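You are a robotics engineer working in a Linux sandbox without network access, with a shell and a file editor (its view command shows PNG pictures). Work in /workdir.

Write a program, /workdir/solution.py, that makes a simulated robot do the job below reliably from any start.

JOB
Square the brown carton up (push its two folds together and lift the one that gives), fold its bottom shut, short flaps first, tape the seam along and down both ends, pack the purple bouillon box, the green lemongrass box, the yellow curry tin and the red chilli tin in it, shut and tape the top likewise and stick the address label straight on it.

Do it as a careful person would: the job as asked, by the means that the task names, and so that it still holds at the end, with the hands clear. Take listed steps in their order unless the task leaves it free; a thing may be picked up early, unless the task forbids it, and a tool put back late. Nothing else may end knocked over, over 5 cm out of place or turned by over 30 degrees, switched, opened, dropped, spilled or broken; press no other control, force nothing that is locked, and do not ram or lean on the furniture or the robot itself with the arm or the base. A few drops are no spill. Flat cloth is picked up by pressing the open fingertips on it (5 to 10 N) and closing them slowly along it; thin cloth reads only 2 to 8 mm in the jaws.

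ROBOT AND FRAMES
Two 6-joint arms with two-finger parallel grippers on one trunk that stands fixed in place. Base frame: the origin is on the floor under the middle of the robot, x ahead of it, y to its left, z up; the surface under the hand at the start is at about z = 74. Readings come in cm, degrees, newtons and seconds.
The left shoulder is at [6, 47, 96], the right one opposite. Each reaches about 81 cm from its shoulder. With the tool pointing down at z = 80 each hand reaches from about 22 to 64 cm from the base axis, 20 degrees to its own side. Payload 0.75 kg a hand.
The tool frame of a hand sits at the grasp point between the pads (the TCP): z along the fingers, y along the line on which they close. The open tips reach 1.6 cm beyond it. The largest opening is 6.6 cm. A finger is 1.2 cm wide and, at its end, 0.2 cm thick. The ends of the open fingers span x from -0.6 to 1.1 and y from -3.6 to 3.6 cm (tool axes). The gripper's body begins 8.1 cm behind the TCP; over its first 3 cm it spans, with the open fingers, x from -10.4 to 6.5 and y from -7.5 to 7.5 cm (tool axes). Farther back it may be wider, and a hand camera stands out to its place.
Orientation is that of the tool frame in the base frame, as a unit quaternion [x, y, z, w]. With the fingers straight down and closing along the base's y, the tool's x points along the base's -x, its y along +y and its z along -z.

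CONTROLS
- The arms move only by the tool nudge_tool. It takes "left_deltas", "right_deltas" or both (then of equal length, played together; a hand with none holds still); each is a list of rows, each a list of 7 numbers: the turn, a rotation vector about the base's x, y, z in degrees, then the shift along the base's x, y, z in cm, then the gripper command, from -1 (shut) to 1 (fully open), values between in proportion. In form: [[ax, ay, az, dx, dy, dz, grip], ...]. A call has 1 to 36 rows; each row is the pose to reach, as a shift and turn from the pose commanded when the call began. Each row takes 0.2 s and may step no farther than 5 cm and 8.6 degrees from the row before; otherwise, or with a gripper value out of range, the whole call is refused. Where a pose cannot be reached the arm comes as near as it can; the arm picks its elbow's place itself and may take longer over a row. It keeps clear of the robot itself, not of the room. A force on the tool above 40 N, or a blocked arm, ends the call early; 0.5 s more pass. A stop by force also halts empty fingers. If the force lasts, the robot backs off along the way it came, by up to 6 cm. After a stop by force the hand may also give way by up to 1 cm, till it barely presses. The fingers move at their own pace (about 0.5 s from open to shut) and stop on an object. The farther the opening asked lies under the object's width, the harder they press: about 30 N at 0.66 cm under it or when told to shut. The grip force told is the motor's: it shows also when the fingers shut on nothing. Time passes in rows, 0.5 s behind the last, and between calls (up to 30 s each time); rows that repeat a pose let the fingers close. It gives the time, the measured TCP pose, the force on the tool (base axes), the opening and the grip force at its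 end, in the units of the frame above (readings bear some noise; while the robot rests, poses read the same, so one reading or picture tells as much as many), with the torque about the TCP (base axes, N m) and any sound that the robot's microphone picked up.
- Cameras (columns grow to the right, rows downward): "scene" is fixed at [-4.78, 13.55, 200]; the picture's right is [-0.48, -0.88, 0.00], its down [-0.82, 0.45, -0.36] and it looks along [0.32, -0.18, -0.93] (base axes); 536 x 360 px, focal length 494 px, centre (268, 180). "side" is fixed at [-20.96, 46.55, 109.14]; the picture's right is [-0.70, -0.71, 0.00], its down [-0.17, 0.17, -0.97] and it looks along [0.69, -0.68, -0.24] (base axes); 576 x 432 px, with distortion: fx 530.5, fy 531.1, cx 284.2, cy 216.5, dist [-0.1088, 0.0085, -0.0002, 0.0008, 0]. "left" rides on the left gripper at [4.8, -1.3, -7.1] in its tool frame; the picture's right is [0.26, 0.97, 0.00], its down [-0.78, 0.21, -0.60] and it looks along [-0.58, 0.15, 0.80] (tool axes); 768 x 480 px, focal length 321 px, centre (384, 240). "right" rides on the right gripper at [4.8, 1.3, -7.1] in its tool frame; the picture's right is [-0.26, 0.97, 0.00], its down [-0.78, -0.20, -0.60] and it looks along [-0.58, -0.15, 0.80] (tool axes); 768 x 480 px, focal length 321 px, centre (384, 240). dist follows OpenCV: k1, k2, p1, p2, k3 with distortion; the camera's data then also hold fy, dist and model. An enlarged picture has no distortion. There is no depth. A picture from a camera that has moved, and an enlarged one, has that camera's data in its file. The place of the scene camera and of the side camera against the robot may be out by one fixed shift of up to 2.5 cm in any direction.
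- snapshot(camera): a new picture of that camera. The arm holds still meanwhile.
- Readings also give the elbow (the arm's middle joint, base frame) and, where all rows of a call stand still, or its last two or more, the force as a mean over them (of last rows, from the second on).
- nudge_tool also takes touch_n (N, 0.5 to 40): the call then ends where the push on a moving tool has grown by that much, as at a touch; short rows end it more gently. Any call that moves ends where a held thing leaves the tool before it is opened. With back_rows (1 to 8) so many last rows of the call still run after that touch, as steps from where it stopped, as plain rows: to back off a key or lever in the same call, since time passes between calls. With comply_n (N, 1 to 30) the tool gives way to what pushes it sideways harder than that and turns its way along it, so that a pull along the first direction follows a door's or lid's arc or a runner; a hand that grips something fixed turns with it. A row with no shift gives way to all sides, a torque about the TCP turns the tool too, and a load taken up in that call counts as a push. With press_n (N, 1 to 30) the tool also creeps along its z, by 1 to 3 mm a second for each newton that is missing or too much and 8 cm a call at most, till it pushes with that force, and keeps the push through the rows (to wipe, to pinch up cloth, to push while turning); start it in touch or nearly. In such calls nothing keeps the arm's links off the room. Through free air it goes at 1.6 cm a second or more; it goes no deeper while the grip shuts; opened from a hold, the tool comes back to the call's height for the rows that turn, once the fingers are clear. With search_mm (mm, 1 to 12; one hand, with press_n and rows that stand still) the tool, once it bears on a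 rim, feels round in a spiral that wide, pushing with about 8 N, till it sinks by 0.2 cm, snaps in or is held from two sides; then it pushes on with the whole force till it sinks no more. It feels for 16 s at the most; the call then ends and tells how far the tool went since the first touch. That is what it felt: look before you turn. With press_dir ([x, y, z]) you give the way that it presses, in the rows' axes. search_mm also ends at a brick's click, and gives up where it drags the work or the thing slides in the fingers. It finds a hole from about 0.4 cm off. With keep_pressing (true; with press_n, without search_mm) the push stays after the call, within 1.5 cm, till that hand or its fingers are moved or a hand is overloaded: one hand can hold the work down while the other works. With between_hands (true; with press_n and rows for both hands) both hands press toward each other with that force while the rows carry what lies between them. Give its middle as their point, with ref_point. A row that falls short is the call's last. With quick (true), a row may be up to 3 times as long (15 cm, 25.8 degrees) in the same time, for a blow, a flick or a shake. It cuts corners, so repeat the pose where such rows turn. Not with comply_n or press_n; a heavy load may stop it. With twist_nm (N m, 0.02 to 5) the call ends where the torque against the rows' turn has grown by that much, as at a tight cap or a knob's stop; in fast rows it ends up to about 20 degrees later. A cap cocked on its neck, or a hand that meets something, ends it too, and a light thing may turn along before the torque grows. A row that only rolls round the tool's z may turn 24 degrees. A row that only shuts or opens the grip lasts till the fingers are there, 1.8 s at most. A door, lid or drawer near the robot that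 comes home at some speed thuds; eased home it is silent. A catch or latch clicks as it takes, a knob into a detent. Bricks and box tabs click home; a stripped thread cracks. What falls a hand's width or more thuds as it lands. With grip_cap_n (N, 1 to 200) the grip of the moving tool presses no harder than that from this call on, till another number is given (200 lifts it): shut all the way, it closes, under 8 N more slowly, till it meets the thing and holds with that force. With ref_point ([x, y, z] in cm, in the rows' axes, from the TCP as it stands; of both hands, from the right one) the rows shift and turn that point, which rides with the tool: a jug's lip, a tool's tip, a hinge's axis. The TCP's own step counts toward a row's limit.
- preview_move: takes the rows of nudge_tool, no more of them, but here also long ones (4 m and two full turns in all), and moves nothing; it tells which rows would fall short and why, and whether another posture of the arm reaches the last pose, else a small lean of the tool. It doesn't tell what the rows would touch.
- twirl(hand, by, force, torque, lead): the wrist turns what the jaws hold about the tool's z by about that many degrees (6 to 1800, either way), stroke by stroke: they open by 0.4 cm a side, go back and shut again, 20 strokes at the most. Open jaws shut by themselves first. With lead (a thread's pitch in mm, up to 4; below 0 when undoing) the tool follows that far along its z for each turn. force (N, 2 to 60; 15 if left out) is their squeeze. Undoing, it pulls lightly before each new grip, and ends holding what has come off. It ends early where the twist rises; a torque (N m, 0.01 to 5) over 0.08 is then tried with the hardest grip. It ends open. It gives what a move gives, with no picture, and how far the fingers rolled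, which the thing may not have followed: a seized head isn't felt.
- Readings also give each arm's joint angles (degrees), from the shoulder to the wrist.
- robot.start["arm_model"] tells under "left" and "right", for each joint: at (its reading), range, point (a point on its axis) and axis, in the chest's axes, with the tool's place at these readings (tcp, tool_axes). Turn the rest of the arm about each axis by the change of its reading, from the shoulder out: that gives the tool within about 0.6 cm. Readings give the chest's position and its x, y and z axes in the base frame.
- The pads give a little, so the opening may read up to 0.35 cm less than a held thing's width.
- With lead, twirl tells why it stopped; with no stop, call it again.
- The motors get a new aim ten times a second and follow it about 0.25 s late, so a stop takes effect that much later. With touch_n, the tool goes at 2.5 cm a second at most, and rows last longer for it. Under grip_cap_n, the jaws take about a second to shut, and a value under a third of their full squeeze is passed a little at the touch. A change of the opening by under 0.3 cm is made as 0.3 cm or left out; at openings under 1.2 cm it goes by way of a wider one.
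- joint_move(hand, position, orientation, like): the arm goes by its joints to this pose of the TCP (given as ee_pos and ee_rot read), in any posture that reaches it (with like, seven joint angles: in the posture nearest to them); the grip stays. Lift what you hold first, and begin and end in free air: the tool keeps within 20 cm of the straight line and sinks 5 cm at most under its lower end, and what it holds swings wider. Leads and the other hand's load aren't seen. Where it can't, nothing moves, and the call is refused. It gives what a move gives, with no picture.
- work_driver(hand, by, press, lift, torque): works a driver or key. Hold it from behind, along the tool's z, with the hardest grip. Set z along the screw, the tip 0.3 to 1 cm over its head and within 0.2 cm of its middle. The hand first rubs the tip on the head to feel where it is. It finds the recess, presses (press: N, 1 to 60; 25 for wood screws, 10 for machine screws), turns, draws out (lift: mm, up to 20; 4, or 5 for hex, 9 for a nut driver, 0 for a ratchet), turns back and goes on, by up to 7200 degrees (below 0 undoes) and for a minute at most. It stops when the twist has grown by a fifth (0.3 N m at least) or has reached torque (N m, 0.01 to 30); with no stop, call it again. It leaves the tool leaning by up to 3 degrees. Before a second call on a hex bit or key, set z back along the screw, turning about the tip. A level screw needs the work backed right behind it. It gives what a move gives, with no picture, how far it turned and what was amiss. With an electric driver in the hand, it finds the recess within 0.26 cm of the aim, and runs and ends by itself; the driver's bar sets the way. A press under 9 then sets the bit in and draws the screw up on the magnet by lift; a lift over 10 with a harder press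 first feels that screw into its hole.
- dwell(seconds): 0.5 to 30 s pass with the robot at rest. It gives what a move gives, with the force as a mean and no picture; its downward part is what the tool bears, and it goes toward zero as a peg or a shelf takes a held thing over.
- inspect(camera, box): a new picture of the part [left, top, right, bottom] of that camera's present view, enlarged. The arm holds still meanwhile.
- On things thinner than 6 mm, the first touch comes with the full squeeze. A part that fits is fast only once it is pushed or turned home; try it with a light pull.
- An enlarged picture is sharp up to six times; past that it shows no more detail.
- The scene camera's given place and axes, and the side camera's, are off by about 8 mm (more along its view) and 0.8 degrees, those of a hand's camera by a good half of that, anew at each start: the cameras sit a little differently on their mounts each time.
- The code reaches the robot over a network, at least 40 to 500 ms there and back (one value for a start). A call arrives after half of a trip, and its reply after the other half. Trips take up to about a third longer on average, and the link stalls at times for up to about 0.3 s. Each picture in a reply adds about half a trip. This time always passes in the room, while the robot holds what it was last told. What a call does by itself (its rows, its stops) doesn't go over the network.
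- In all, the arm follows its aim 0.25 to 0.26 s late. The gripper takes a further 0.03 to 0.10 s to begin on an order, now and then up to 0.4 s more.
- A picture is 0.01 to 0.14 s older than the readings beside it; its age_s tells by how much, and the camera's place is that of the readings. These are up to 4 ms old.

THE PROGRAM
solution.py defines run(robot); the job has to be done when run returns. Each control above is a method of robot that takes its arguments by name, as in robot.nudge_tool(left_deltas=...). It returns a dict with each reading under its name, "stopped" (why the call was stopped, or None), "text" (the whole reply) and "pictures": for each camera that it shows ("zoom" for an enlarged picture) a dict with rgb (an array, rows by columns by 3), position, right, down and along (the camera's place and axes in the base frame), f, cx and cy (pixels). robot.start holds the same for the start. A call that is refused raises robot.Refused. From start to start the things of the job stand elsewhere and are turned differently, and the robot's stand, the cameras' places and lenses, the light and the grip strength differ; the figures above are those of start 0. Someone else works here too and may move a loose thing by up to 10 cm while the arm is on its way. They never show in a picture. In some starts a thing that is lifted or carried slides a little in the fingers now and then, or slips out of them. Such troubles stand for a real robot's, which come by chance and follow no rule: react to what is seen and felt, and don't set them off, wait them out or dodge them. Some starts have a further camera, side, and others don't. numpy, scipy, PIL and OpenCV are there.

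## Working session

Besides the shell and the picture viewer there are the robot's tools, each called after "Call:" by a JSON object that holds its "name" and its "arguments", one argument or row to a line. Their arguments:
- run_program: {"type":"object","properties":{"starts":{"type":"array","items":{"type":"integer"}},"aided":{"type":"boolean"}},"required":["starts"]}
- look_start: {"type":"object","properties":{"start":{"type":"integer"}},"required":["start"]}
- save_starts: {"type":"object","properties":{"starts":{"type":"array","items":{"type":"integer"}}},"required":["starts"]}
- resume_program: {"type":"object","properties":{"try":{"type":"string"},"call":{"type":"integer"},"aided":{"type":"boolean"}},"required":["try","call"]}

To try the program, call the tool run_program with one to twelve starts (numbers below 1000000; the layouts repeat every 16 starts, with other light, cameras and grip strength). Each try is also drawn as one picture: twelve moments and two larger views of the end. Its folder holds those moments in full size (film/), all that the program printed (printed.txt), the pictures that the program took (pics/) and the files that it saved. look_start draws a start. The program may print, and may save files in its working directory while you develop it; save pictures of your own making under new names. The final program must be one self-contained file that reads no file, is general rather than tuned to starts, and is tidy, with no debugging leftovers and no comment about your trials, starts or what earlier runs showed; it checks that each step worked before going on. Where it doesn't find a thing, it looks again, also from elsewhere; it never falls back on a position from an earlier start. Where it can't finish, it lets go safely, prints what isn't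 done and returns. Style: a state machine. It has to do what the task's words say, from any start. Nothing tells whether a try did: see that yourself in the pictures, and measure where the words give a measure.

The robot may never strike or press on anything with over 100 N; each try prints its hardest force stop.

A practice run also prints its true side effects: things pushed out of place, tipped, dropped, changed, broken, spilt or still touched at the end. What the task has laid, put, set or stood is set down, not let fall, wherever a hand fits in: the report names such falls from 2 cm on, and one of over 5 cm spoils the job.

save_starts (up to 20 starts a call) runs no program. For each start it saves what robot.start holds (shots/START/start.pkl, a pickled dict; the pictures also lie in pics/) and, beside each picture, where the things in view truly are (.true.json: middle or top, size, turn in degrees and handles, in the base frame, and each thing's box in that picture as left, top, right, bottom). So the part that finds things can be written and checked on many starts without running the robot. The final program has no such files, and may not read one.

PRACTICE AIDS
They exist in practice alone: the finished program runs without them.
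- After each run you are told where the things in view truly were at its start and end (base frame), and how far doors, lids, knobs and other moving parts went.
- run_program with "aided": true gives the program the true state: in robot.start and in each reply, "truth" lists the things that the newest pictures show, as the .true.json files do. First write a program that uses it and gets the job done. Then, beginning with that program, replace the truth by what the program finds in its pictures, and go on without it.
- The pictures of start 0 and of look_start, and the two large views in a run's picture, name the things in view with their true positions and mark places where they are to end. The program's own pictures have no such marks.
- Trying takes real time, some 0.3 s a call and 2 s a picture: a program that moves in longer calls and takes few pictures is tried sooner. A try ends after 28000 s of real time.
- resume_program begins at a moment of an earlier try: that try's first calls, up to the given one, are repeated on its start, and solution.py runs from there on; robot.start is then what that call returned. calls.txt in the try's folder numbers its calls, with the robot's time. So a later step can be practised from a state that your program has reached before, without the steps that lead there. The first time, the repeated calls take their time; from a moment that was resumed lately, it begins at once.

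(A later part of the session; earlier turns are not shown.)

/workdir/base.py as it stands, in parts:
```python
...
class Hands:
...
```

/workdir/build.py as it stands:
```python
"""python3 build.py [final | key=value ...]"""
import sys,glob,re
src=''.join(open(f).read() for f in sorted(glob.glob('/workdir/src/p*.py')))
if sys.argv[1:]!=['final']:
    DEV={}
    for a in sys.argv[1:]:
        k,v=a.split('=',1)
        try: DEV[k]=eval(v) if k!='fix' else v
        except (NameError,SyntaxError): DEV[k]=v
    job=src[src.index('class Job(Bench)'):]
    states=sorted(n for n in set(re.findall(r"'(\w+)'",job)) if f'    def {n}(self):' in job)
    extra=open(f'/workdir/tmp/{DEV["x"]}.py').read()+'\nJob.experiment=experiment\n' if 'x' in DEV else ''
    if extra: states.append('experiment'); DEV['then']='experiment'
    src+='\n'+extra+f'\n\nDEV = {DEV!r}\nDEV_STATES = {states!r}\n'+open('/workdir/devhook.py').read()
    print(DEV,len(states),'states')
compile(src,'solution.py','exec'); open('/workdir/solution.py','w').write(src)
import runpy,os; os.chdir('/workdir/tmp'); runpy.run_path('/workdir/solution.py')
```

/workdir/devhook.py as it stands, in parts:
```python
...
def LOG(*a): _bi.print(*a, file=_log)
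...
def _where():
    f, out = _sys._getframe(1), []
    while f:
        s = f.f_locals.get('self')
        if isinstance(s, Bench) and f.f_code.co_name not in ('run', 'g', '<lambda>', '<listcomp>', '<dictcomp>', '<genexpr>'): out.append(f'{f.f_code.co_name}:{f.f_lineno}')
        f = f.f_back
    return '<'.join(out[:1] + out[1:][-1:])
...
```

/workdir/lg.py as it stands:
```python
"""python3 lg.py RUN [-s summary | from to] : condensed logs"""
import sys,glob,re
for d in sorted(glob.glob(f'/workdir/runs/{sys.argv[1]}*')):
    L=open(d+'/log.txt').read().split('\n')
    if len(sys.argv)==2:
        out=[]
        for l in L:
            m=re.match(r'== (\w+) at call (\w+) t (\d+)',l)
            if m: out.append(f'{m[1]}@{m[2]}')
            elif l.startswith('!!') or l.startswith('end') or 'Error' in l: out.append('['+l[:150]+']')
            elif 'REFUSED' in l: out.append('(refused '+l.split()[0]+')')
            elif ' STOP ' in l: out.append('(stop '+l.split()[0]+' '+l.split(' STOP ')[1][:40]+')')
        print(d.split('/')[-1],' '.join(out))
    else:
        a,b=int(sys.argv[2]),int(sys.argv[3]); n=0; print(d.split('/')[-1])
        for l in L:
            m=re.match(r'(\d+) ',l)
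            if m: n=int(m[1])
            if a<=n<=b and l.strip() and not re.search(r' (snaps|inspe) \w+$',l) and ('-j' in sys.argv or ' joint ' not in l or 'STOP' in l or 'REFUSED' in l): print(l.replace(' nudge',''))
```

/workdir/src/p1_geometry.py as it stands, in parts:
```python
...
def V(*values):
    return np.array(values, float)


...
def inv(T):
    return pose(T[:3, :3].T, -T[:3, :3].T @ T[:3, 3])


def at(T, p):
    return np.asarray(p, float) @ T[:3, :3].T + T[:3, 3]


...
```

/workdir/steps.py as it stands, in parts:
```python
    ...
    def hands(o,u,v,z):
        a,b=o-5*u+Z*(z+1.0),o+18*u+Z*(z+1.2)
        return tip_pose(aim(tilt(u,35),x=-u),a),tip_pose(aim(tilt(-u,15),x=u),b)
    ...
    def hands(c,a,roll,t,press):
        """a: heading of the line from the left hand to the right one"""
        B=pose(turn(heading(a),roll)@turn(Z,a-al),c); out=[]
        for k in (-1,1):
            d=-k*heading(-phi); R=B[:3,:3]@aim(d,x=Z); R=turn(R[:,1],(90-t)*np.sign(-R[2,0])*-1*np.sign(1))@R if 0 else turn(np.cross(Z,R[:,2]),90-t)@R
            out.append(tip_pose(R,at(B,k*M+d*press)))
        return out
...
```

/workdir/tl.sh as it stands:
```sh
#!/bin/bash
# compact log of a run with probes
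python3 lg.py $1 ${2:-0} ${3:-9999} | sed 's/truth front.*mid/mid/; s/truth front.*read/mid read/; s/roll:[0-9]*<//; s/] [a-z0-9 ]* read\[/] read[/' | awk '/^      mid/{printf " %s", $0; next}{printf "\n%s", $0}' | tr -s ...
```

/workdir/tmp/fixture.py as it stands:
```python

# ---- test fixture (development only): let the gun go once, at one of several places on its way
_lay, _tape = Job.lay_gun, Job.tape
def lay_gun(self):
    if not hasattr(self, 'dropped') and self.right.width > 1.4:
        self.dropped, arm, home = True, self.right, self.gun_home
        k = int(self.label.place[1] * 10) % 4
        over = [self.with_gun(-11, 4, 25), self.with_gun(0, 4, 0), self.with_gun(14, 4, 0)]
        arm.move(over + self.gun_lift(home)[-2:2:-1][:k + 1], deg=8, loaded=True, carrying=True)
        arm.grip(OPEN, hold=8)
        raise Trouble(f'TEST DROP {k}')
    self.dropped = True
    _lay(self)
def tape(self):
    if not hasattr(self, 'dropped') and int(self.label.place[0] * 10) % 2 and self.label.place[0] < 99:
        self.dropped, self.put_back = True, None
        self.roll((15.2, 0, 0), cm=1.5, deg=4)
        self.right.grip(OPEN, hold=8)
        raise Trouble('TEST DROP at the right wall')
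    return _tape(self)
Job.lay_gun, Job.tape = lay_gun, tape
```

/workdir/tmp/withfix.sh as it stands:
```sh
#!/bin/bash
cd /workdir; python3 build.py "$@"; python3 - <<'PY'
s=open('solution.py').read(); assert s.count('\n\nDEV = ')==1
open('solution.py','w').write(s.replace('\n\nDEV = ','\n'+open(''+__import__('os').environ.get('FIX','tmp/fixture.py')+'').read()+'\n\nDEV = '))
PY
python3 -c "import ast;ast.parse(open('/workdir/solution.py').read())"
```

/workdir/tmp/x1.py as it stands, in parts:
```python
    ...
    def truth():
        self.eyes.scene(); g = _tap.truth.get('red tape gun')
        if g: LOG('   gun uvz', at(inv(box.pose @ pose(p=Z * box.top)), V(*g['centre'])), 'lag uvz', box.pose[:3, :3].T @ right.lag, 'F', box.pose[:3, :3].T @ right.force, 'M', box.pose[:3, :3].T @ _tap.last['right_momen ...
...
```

```bash
cd /workdir && cat devhook.py; ./tl.sh 139_start116 715 734 300
```

```text
# ---- development hook (not part of the final program)
import sys as _sys, os as _os, pickle as _pk, glob as _glob, re as _re, traceback as _tb, time as _time, builtins as _bi
np.set_printoptions(precision=1, suppress=True, linewidth=220)
_log = open('log.txt', 'w', buffering=1)
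def LOG(*a): _bi.print(*a, file=_log)
def print(*a): LOG('!!', *a); _bi.print(*a)
def _where():
    f, out = _sys._getframe(1), []
    while f:
        s = f.f_locals.get('self')
        if isinstance(s, Bench) and f.f_code.co_name not in ('run', 'g', '<lambda>', '<listcomp>', '<dictcomp>', '<genexpr>'): out.append(f'{f.f_code.co_name}:{f.f_lineno}')
        f = f.f_back
    return '<'.join(out[:1] + out[1:][-1:])
def _drawn(view, solids, colour):
    im = np.ascontiguousarray(view.rgb[..., ::-1]); S = view.local(np.array(solids))
    for uv, W in view.outlines(S).values(): cv2.polylines(im, [np.round(np.clip(uv, -1e5, 1e5) * 8).astype(np.int32)], True, (255, 200, 0), 1, cv2.LINE_AA, 3)
    r = view.rim(S)
    if r:
        st = np.maximum(r[4], .9); f, g, h = find_edges(view.tint(colour), view.hidden(colour), r[2], r[3] * st[:, None], 5); hit = g & (np.abs(f * st / r[4]) < 3)
        for p, a, b in zip(r[2], hit, h):
            if a or not b: cv2.circle(im, tuple(np.round(p).astype(int).tolist()), 2, (0, 255, 0) if a else (0, 0, 255), -1)
    return im
class _Tap:
    def __init__(s, robot): s.robot, s.start, s.Refused, s.n, s.job, s.truth, s.move, s.t, s.fits = robot, robot.start, robot.Refused, 0, None, {}, None, 0, 0
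    def __getattr__(s, name):
        def call(**k):
            s.n += 1
            try: r = getattr(s.robot, name)(**k)
            except s.Refused as e: LOG(s.n, _where(), name, 'REFUSED', str(e)[:200]); s.n -= 1; raise
            s.t = r.get('time_s', s.t)
            if 'right_moment' in r: s.last = r
            if 'truth' in r: s.truth = {t['name']: t for t in r['truth']}
            line = f"{s.n} {s.t:.0f}s {_where()} {name[:5]}"
            if name in ('nudge_tool', 'joint_move', 'dwell'):
                s.move = s.n, r['time_s'], r['right_ee_pos']
                for a in s.job.hands.arms:
                    if a.side + '_deltas' in k or k.get('hand') == a.side:
                        a.read(r)
                        line += f" {a.side[0].upper()}{len(k.get(a.side + '_deltas', []))} tip{a.tip} " + (f"lag{a.lag} a{gap(a.goal, a.pose)[1]:.0f} F{a.force.round()} w{a.width:.2f}" + (f" M{(s.job.box.pose[:3, :3].T @ a.moment).round()}" if ('tape' in _where() or 'exper' in _where()) and a.side == 'right' else '') if name != 'joint_move' else f'q{a.q.round()}')
                text = r['text']; extra = _re.findall(r'(?:heard|sound)[^\n]*', text) + [l for l in text.split('\n') if 'short' in l]
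                line += ''.join(' | ' + x[:200] for x in extra) + (f" STOP {r['stopped']}" if r['stopped'] else '')
            else: line += ' ' + k.get('camera', '')
            LOG(_re.sub(r'\[ +', '[', _re.sub(r' +', ' ', line)).replace('. ', ' ').replace('.]', ']'))
            if name == 'nudge_tool' and _where().split('<')[-1].split(':')[0] in DEV.get('probe', ()):
                cv2.imwrite(f'f{s.n:03d}_probe.jpg', s.inspect(camera='scene', box=[160, 70, 428, 250])['pictures']['zoom']['rgb'][..., ::-1]); LOG('      ' + _true_box() + ''.join(_roller(v) for n, v in s.truth.items() if n == 'red tape gun' and 'tape' in _where()))
                if DEV.get('gunpics') and 'right_deltas' in k and 'red tape gun' in s.truth:
                    j, tr = s.job, dict(s.truth); v = j.eyes.hand(j.right)
                    _pk.dump(dict(png=cv2.imencode('.png', v.rgb)[1], f=v.f, centre=v.centre, camera=v.camera, white=j.eyes.white['right'], tool=j.right.pose, grip=j.gun_grip, B=_tap.B, box=j.box.pose @ pose(p=Z * j.box.top), gun=tr['red tape gun'], w=j.right.width, where=_where()), open(f'gun_{s.n:03d}.pkl', 'wb'))
            return r
        return call
def _roller(v):
    j, t = _tap.job, _tap.truth; B = j.box.pose @ pose(p=Z * j.box.top)
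    out = f" read{at(inv(B), at(j.right.pose @ inv(j.gun_grip), ROLLER))} G{_tap.last.get('right_grip_force')}"
    if 'brown carton' in t and 'brown carton back wall' in t:
        a, b = V(*t['brown carton']['centre']), V(*t['brown carton back wall']['centre']); m = (a + b) / 2
        yaw = t['brown carton']['yaw']; yaw += 180 * (abs(wrap(yaw - j.box.state[2])) > 90)
        _tap.B = pose(turn(Z, yaw), V(m[0], m[1], TABLE + j.box.top))
    else: _tap.B = B
    if not v.get('handles'): out += f" centre{at(inv(_tap.B), v['centre'])} model{at(inv(B), at(j.right.pose @ inv(j.gun_grip), 0 * X))}"
    if v.get('handles'):
        c, h = at(inv(_tap.B), v['centre']), at(inv(_tap.B), v['handles'][0]); d = unit(c - h); n = unit(np.cross(d, np.cross(-Y, d)))
        x = turn(n, -np.degrees(np.arctan2(1.8, 9.35))) @ d
        G = inv(B) @ j.right.pose @ inv(j.gun_grip)
        out += f" true{c + x * ROLLER[0] + np.cross(n, x) * ROLLER[1]} lean {np.degrees(np.arctan2(x[0], -x[2])):.0f} read {np.degrees(np.arctan2(G[0, 0], -G[2, 0])):.0f}"
    return out
def _true_box():
    t = _tap.truth
    if 'brown carton' not in t: return ''
    c = t['brown carton']; out = f"truth front{V(*c['centre'])} yaw {c['yaw']} tilt {c['tilt']}"
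    if 'brown carton back wall' in t: out += f" mid{(V(*c['centre']) + t['brown carton back wall']['centre']) / 2}"
    return out + ' ' + ' '.join(n.split()[2][0] + f"{v['now']:.0f}" for n, v in sorted(t.items()) if n.startswith('brown carton ') and 'now' in v and ('top' if _tap.job.box and _tap.job.box.upright else 'bottom') in n) + ''.join(f" sq{v['now']:.0f}" for n, v in t.items() if n == 'brown carton left wall')
_fit = Fit.__init__
def _fit2(self, views, colour, model, *a, **k):
    _fit(self, views, colour, model, *a, **k); _tap.fits += 1; tag = f'{_tap.n:03d}_{_tap.fits:03d}'
    line = f'    fit {tag} {colour} share {self.share:.2f} n {self.count}'
    if len(self.x) < 20:
        line += f' x{self.x} sd {np.sqrt(np.trace(self.cov[:2, :2])):.2f}'
        T = _tap.truth
        if colour == 'tape': S = model(self.x); line += f' roll {S[0].mean(0)} roller {S[1].mean(0)}'
        if colour == 'card': line += '\n      ' + _true_box()
        for n, v in T.items():
            if colour != 'card' and (n.startswith(colour) and 'gun' not in n or colour in ('red', 'tape') and n == 'red tape gun' or colour == 'paper' and 'label' in n) and 'centre' in v: line += f" | {n.split()[-1]} {v['centre']} {v.get('yaw')} t{v.get('tilt')}"
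    LOG(_re.sub(r'\[ +', '[', _re.sub(r'(?<=\S) +', ' ', line)))
    if len(self.x) < 20 or self.share < 0.8:
        for i, v in enumerate(views): cv2.imwrite(f'f{tag}_{i}.jpg', _drawn(v, model(self.x), colour), [cv2.IMWRITE_JPEG_QUALITY, 80])
Fit.__init__ = _fit2
_bfit = Box.fit
def _bfit2(self, views, *a, **k):
    before = self.state.copy(); r = _bfit(self, views, *a, **k)
    if _tap.truth:
        _pk.dump(dict(where=_where(), before=before, state=self.state, upright=self.upright, ok=r, truth=_tap.truth, q=[a.q for a in _tap.job.hands.arms], w=[a.width for a in _tap.job.hands.arms],
                  views=[dict(png=cv2.imencode('.png', v.rgb)[1], f=v.f, centre=v.centre, camera=v.camera, name=v.arm.side if v.arm else 'scene', white=_tap.job.eyes.white[v.arm.side if v.arm else 'scene']) for v in views]), open(f'box_{_tap.n:03d}.pkl', 'wb'))
    return r
Box.fit = _bfit2
_cov = coverage
def coverage(view, points, aside):
    r = _cov(view, points, aside); im = np.ascontiguousarray(view.rgb[..., ::-1]); LOG('    coverage', r)
    for p in view.pixel(points): cv2.circle(im, tuple(np.round(np.clip(p, -1e4, 1e4)).astype(int).tolist()), 1, (255, 0, 0), -1)
    cv2.imwrite(f'f{_tap.n:03d}_cov.jpg', im); return r
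class _P(_pk.Pickler):
    def persistent_id(s, o): return 'robot' if o is _tap else o.__name__ if isinstance(o, type) and globals().get(o.__name__) is o else None
class _U(_pk.Unpickler):
    def persistent_load(s, p): return _tap if p == 'robot' else globals()[p]
class _Stop(Exception): pass
def _state(name, f):
    def g(self):
        LOG(f'== {name} at call {_tap.move and _tap.move[0]} t {_tap.t:.0f} cpu {_time.process_time():.0f}')
        if _tap.move:
            with open(f'job_{_tap.move[1]:.1f}_{name}.pkl', 'wb') as h:
                _pk.dump((_tap.move, name), h); o = self.eyes.overview; keep = dict(o.__dict__)
                for k in ('rgb', 'light', 'hue', 'chroma', 'dark'): o.__dict__.pop(k, None)
                _P(h).dump(self); o.__dict__.update(keep)
        if name == DEV.get('stop') or (name, self.done) == DEV.get('stop'): raise _Stop
        try: return f(self)
        except Trouble:
            LOG('   ', ' '.join(f'{x.name}:{x.lineno}' for x in _tb.extract_tb(_sys.exc_info()[2])[1:])); self.troubled = getattr(self, 'troubled', 0) + 1
            for cam in ('scene', 'left', 'right') if DEV.get('shots', 1) else ():
                cv2.imwrite(f'f{_tap.n + 1:03d}_trouble_{cam}.jpg', (self.eyes.scene(grid((25, 60), (-35, 5), (80, 80))) if cam == 'scene' else self.eyes.hand(getattr(self, cam))).rgb[..., ::-1])
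            LOG('      ' + _true_box())
            if self.troubled > DEV.get('troubles', 99): LOG('!!', name, _sys.exc_info()[1]); _bi.print(name, _sys.exc_info()[1]); raise _Stop
            raise
    return g
for _n in DEV_STATES: setattr(Job, _n, _state(_n, getattr(Job, _n)))
def run(robot):
    global _tap
    _tap = _Tap(robot); t = robot.start['time_s']; state = 'survey'
    if t > 0:
        hits = []
        for p in sorted(_glob.glob(f'/workdir/runs/{DEV["src"]}*/job_*.pkl'), key=lambda p: -_os.path.getmtime(p)):
            move, name = _pk.load(open(p, 'rb'))
            if move[0] == DEV['call'] and DEV.get('state', name) == name: hits.append(p)
        h = open(hits[-1], 'rb'); _tap.move, state = _pk.load(h); job = _U(h).load(); _tap.n = _tap.move[0]; job.troubled = 0; LOG('resumed', hits[-1], np.subtract(_tap.move[2], robot.start['right_ee_pos']))
        for a in job.hands.arms: a.read(robot.start)
        state = DEV.get('then', state); exec(DEV.get('fix', ''), globals(), dict(job=job))
    else: job = Job(_tap)
    _tap.job = job
    try: job.run(state)
    except _Stop: LOG('stopped')
    except Exception: LOG(_tb.format_exc()); _bi.print(_tb.format_exc()[-400:])
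    LOG(f'end t {_tap.t:.0f} cpu {_time.process_time():.0f}')

139_start116
715 1197s tape:1878 R3 tip[21.7 7.5 96 ] lag[0.5 0.3 1 ] a2 F[0 0 -2] w2.19 M[-10 35 -16]
716 1198s tape:1878 R2 tip[23.4 6.1 95.5] lag[1.7 -0.2 1.3] a2 F[-3 17 -7] w2.24 M[-17 75 -27] | heard: rip
717 1200s tape:1878 R3 tip[21.6 7.9 95.6] lag[0.5 0.1 1.2] a1 F[1 -14 -4] w2.24 M[13 36 17]
718 1201s tape:1878 R3 tip[21.5 7.9 94.3] lag[0.5 0.1 0.8] a1 F[-0 -0 -2] w2.24 M[11 20 -9]
719 1202s tape:1878 R2 tip[23.7 5.7 93.6] lag[1.3 -0 1.3] a2 F[-3 16 -8] w2.32 M[-7 82 -20] | heard: rip
720 1204s tape:1878 R3 tip[21.4 7.8 93.8] lag[0.5 0.1 1 ] a1 F[2 -14 -4] w2.32 M[15 31 15]
721 1208s tape:1881 R14 tip[26.1 3.8 96.3] lag[1 -0.2 1 ] a1 F[-1 14 -6] w2.30 M[-3 38 -17]
722 1210s tape:1881 R6 tip[27.5 2.4 97.7] lag[1.2 -0.4 0.9] a1 F[-0 14 -6] w2.30 M[12 46 -2] | heard: snap
723 1212s tape:1886 R8 tip[24.2 5.1 103 ] lag[0.4 0.2 1.1] a2 F[-0 -12 -6] w2.30 M[1 48 11]
724 1214s tape:1888 L6 tip[46.3 -0.8 89.4] lag[-0.5 -0 -0 ] a0 F[0 -0 -5] w6.59
== return_gun at call 724 t 1214 cpu 49
727 1226s lay_gun:1906<return_gun:1917 R36 tip[43.6 -42.1 115 ] lag[0.1 -0 0.4] a1 F[-6 -1 -8] w2.20
728 1229s lay_gun:1906<return_gun:1917 R22 tip[43.9 -44.1 115.2] lag[-0.5 -0.5 -16.8] a45 F[-1 -1 -1] w0.00 | heard: thud STOP stopped in row 10 (right hand): the held thing left the tool; the commanded pose is now the measured one
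 return_gun:1917 lay_gun:1906 move:329 move:441 play:422
 truth front[46.3 -6.4 79.2] yaw -44.0 tilt 90 
!! return_gun: stopped in row 10 (right hand): the held thing left the tool; the commanded pose is now the measured one
732 1232s clear:1326<let_go:1334 R2 tip[43.7 -44.1 115.5] lag[0.2 0 -0.3] a1 F[10 1 8] w2.51
733 1234s clear:1326<let_go:1334 L2 tip[32.9 69.1 104.6] lag[-0 0 -0] a0 F[-1 -2 -2] w6.59
== find_gun at call 734 t 1236 cpu 49
```

```bash
cd /workdir && for r in runs/1[0-3][0-9]_*; do if [ -f $r/log.txt ]; then ./tl.sh $(basename $r) 0 9999 250 2>/dev/null | grep 'left the tool' | grep -i 'gun\|tape\|roll' | grep -v '^!!' | sed "s|^|$(basename $r) |" | cut -c1-190; fi; done; grep -H 'gun.*left the tool\|tape.*left the tool' runs/13[26]_*/printed.txt | cut -c1-140
```

```text
100_start40 325 524s lay_gun:1743<return_gun:1753 R21 tip[46.2 -36 78.8] lag[-1.6 0.2 -3.2] a4 F[3 -1 1] w0.00 STOP stopped in row 21 (right hand): the held thing left the tool; the commande
105_start61 485 891s fetch_gun:1677 R36 tip[43.5 -52.5 115.8] lag[0.3 2.4 -0.4] a43 F[6 -1 5] w0.00 | heard: thud STOP stopped in row 31 (right hand): the held thing left the tool; the comma
116_start79 640 1087s lay_gun:1803<return_gun:1814 R36 tip[44.2 -46.2 115.1] lag[-0.2 0 0.3] a0 F[2 -1 2] w0.00 | heard: thud STOP stopped in row 36 (right hand): the held thing left the too
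133_start89 242 348s tape:1841 R6 tip[58.5 -27.9 107 ] lag[0.1 -0.1 0.4] a1 F[4 0 2] w0.00 M[-19 12 9] | heard: thud STOP stopped in row 6 (right hand): the held thing left the tool; the com
139_start112 650 859s fetch_gun:1771 R36 tip[45.5 -55 87.4] lag[4.3 20.8 20.6] a119 F[1 -0 0] w0.00 STOP stopped in row 5 (right hand): the held thing left the tool; the commanded pose is no
139_start116 728 1229s lay_gun:1906<return_gun:1917 R22 tip[43.9 -44.1 115.2] lag[-0.5 -0.5 -16.8] a45 F[-1 -1 -1] w0.00 | heard: thud STOP stopped in row 10 (right hand): the held thing lef
139_start116 758 1273s rescue_gun:1983<find_gun:1933 R36 tip[26.4 -47.4 100.2] lag[16.8 4.6 15.3] a57 F[0 -1 -0] w0.00 STOP stopped in row 14 (right hand): the held thing left the tool; the 
runs/132_start89/printed.txt:return_gun: stopped in row 10 (right hand): the held thing left the tool; the commanded pose is now the measure
runs/136_start107/printed.txt:return_gun: stopped in row 5 (right hand): the held thing left the tool; the commanded pose is now the measure
```

```bash
cd /workdir
cat > tmp/fx_creep.py <<'EOF'

# ---- test fixture (development only): where the gun truly is in the hand, call by call
_play = Hands.play
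def _gun_in_hand(hands):
    arm = hands.right
    r = hands.robot.snapshot(camera='right')
    cv2.imwrite(f'g{_tap.n:03d}.jpg', cv2.resize(r['pictures']['right']['rgb'][..., ::-1], (384, 240)))
    t = _tap.truth.get('red tape gun')
    if t:
        T = inv(arm.pose)
        LOG('GUN', _tap.n, _where(), 'tip', arm.tip, 'centre', np.array2string(at(T, V(*t['centre'])), precision=2), 'handle', [np.array2string(at(T, V(*h)), precision=2) for h in t.get('handles', [])], 'w', arm.width, 'G', _tap.last.get('right_grip_force'))
def play(self, paths, jaws=None, **how):
    j = _tap.job
    if j.put_back == j.lay_gun or 'lay_gun' in _where():
        if self.right in paths and len(paths) == 1 and not jaws:
            path, heard = paths[self.right], ''
            step = 7 if 'lay_gun' in _where() or 'fetch' in _where() else 36
            for i in range(0, len(path), step):
                _play(self, {self.right: path[i:i + step]}, jaws, **how); heard += self.heard
                if 'dab' not in _where() or len(path) > 2: _gun_in_hand(self)
            self.heard = heard
            return
    _play(self, paths, jaws, **how)
Hands.play = play
EOF
FIX=tmp/fx_creep.py tmp/withfix.sh stop=check_tape
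```

```text
{'stop': 'check_tape'} 20 states
```

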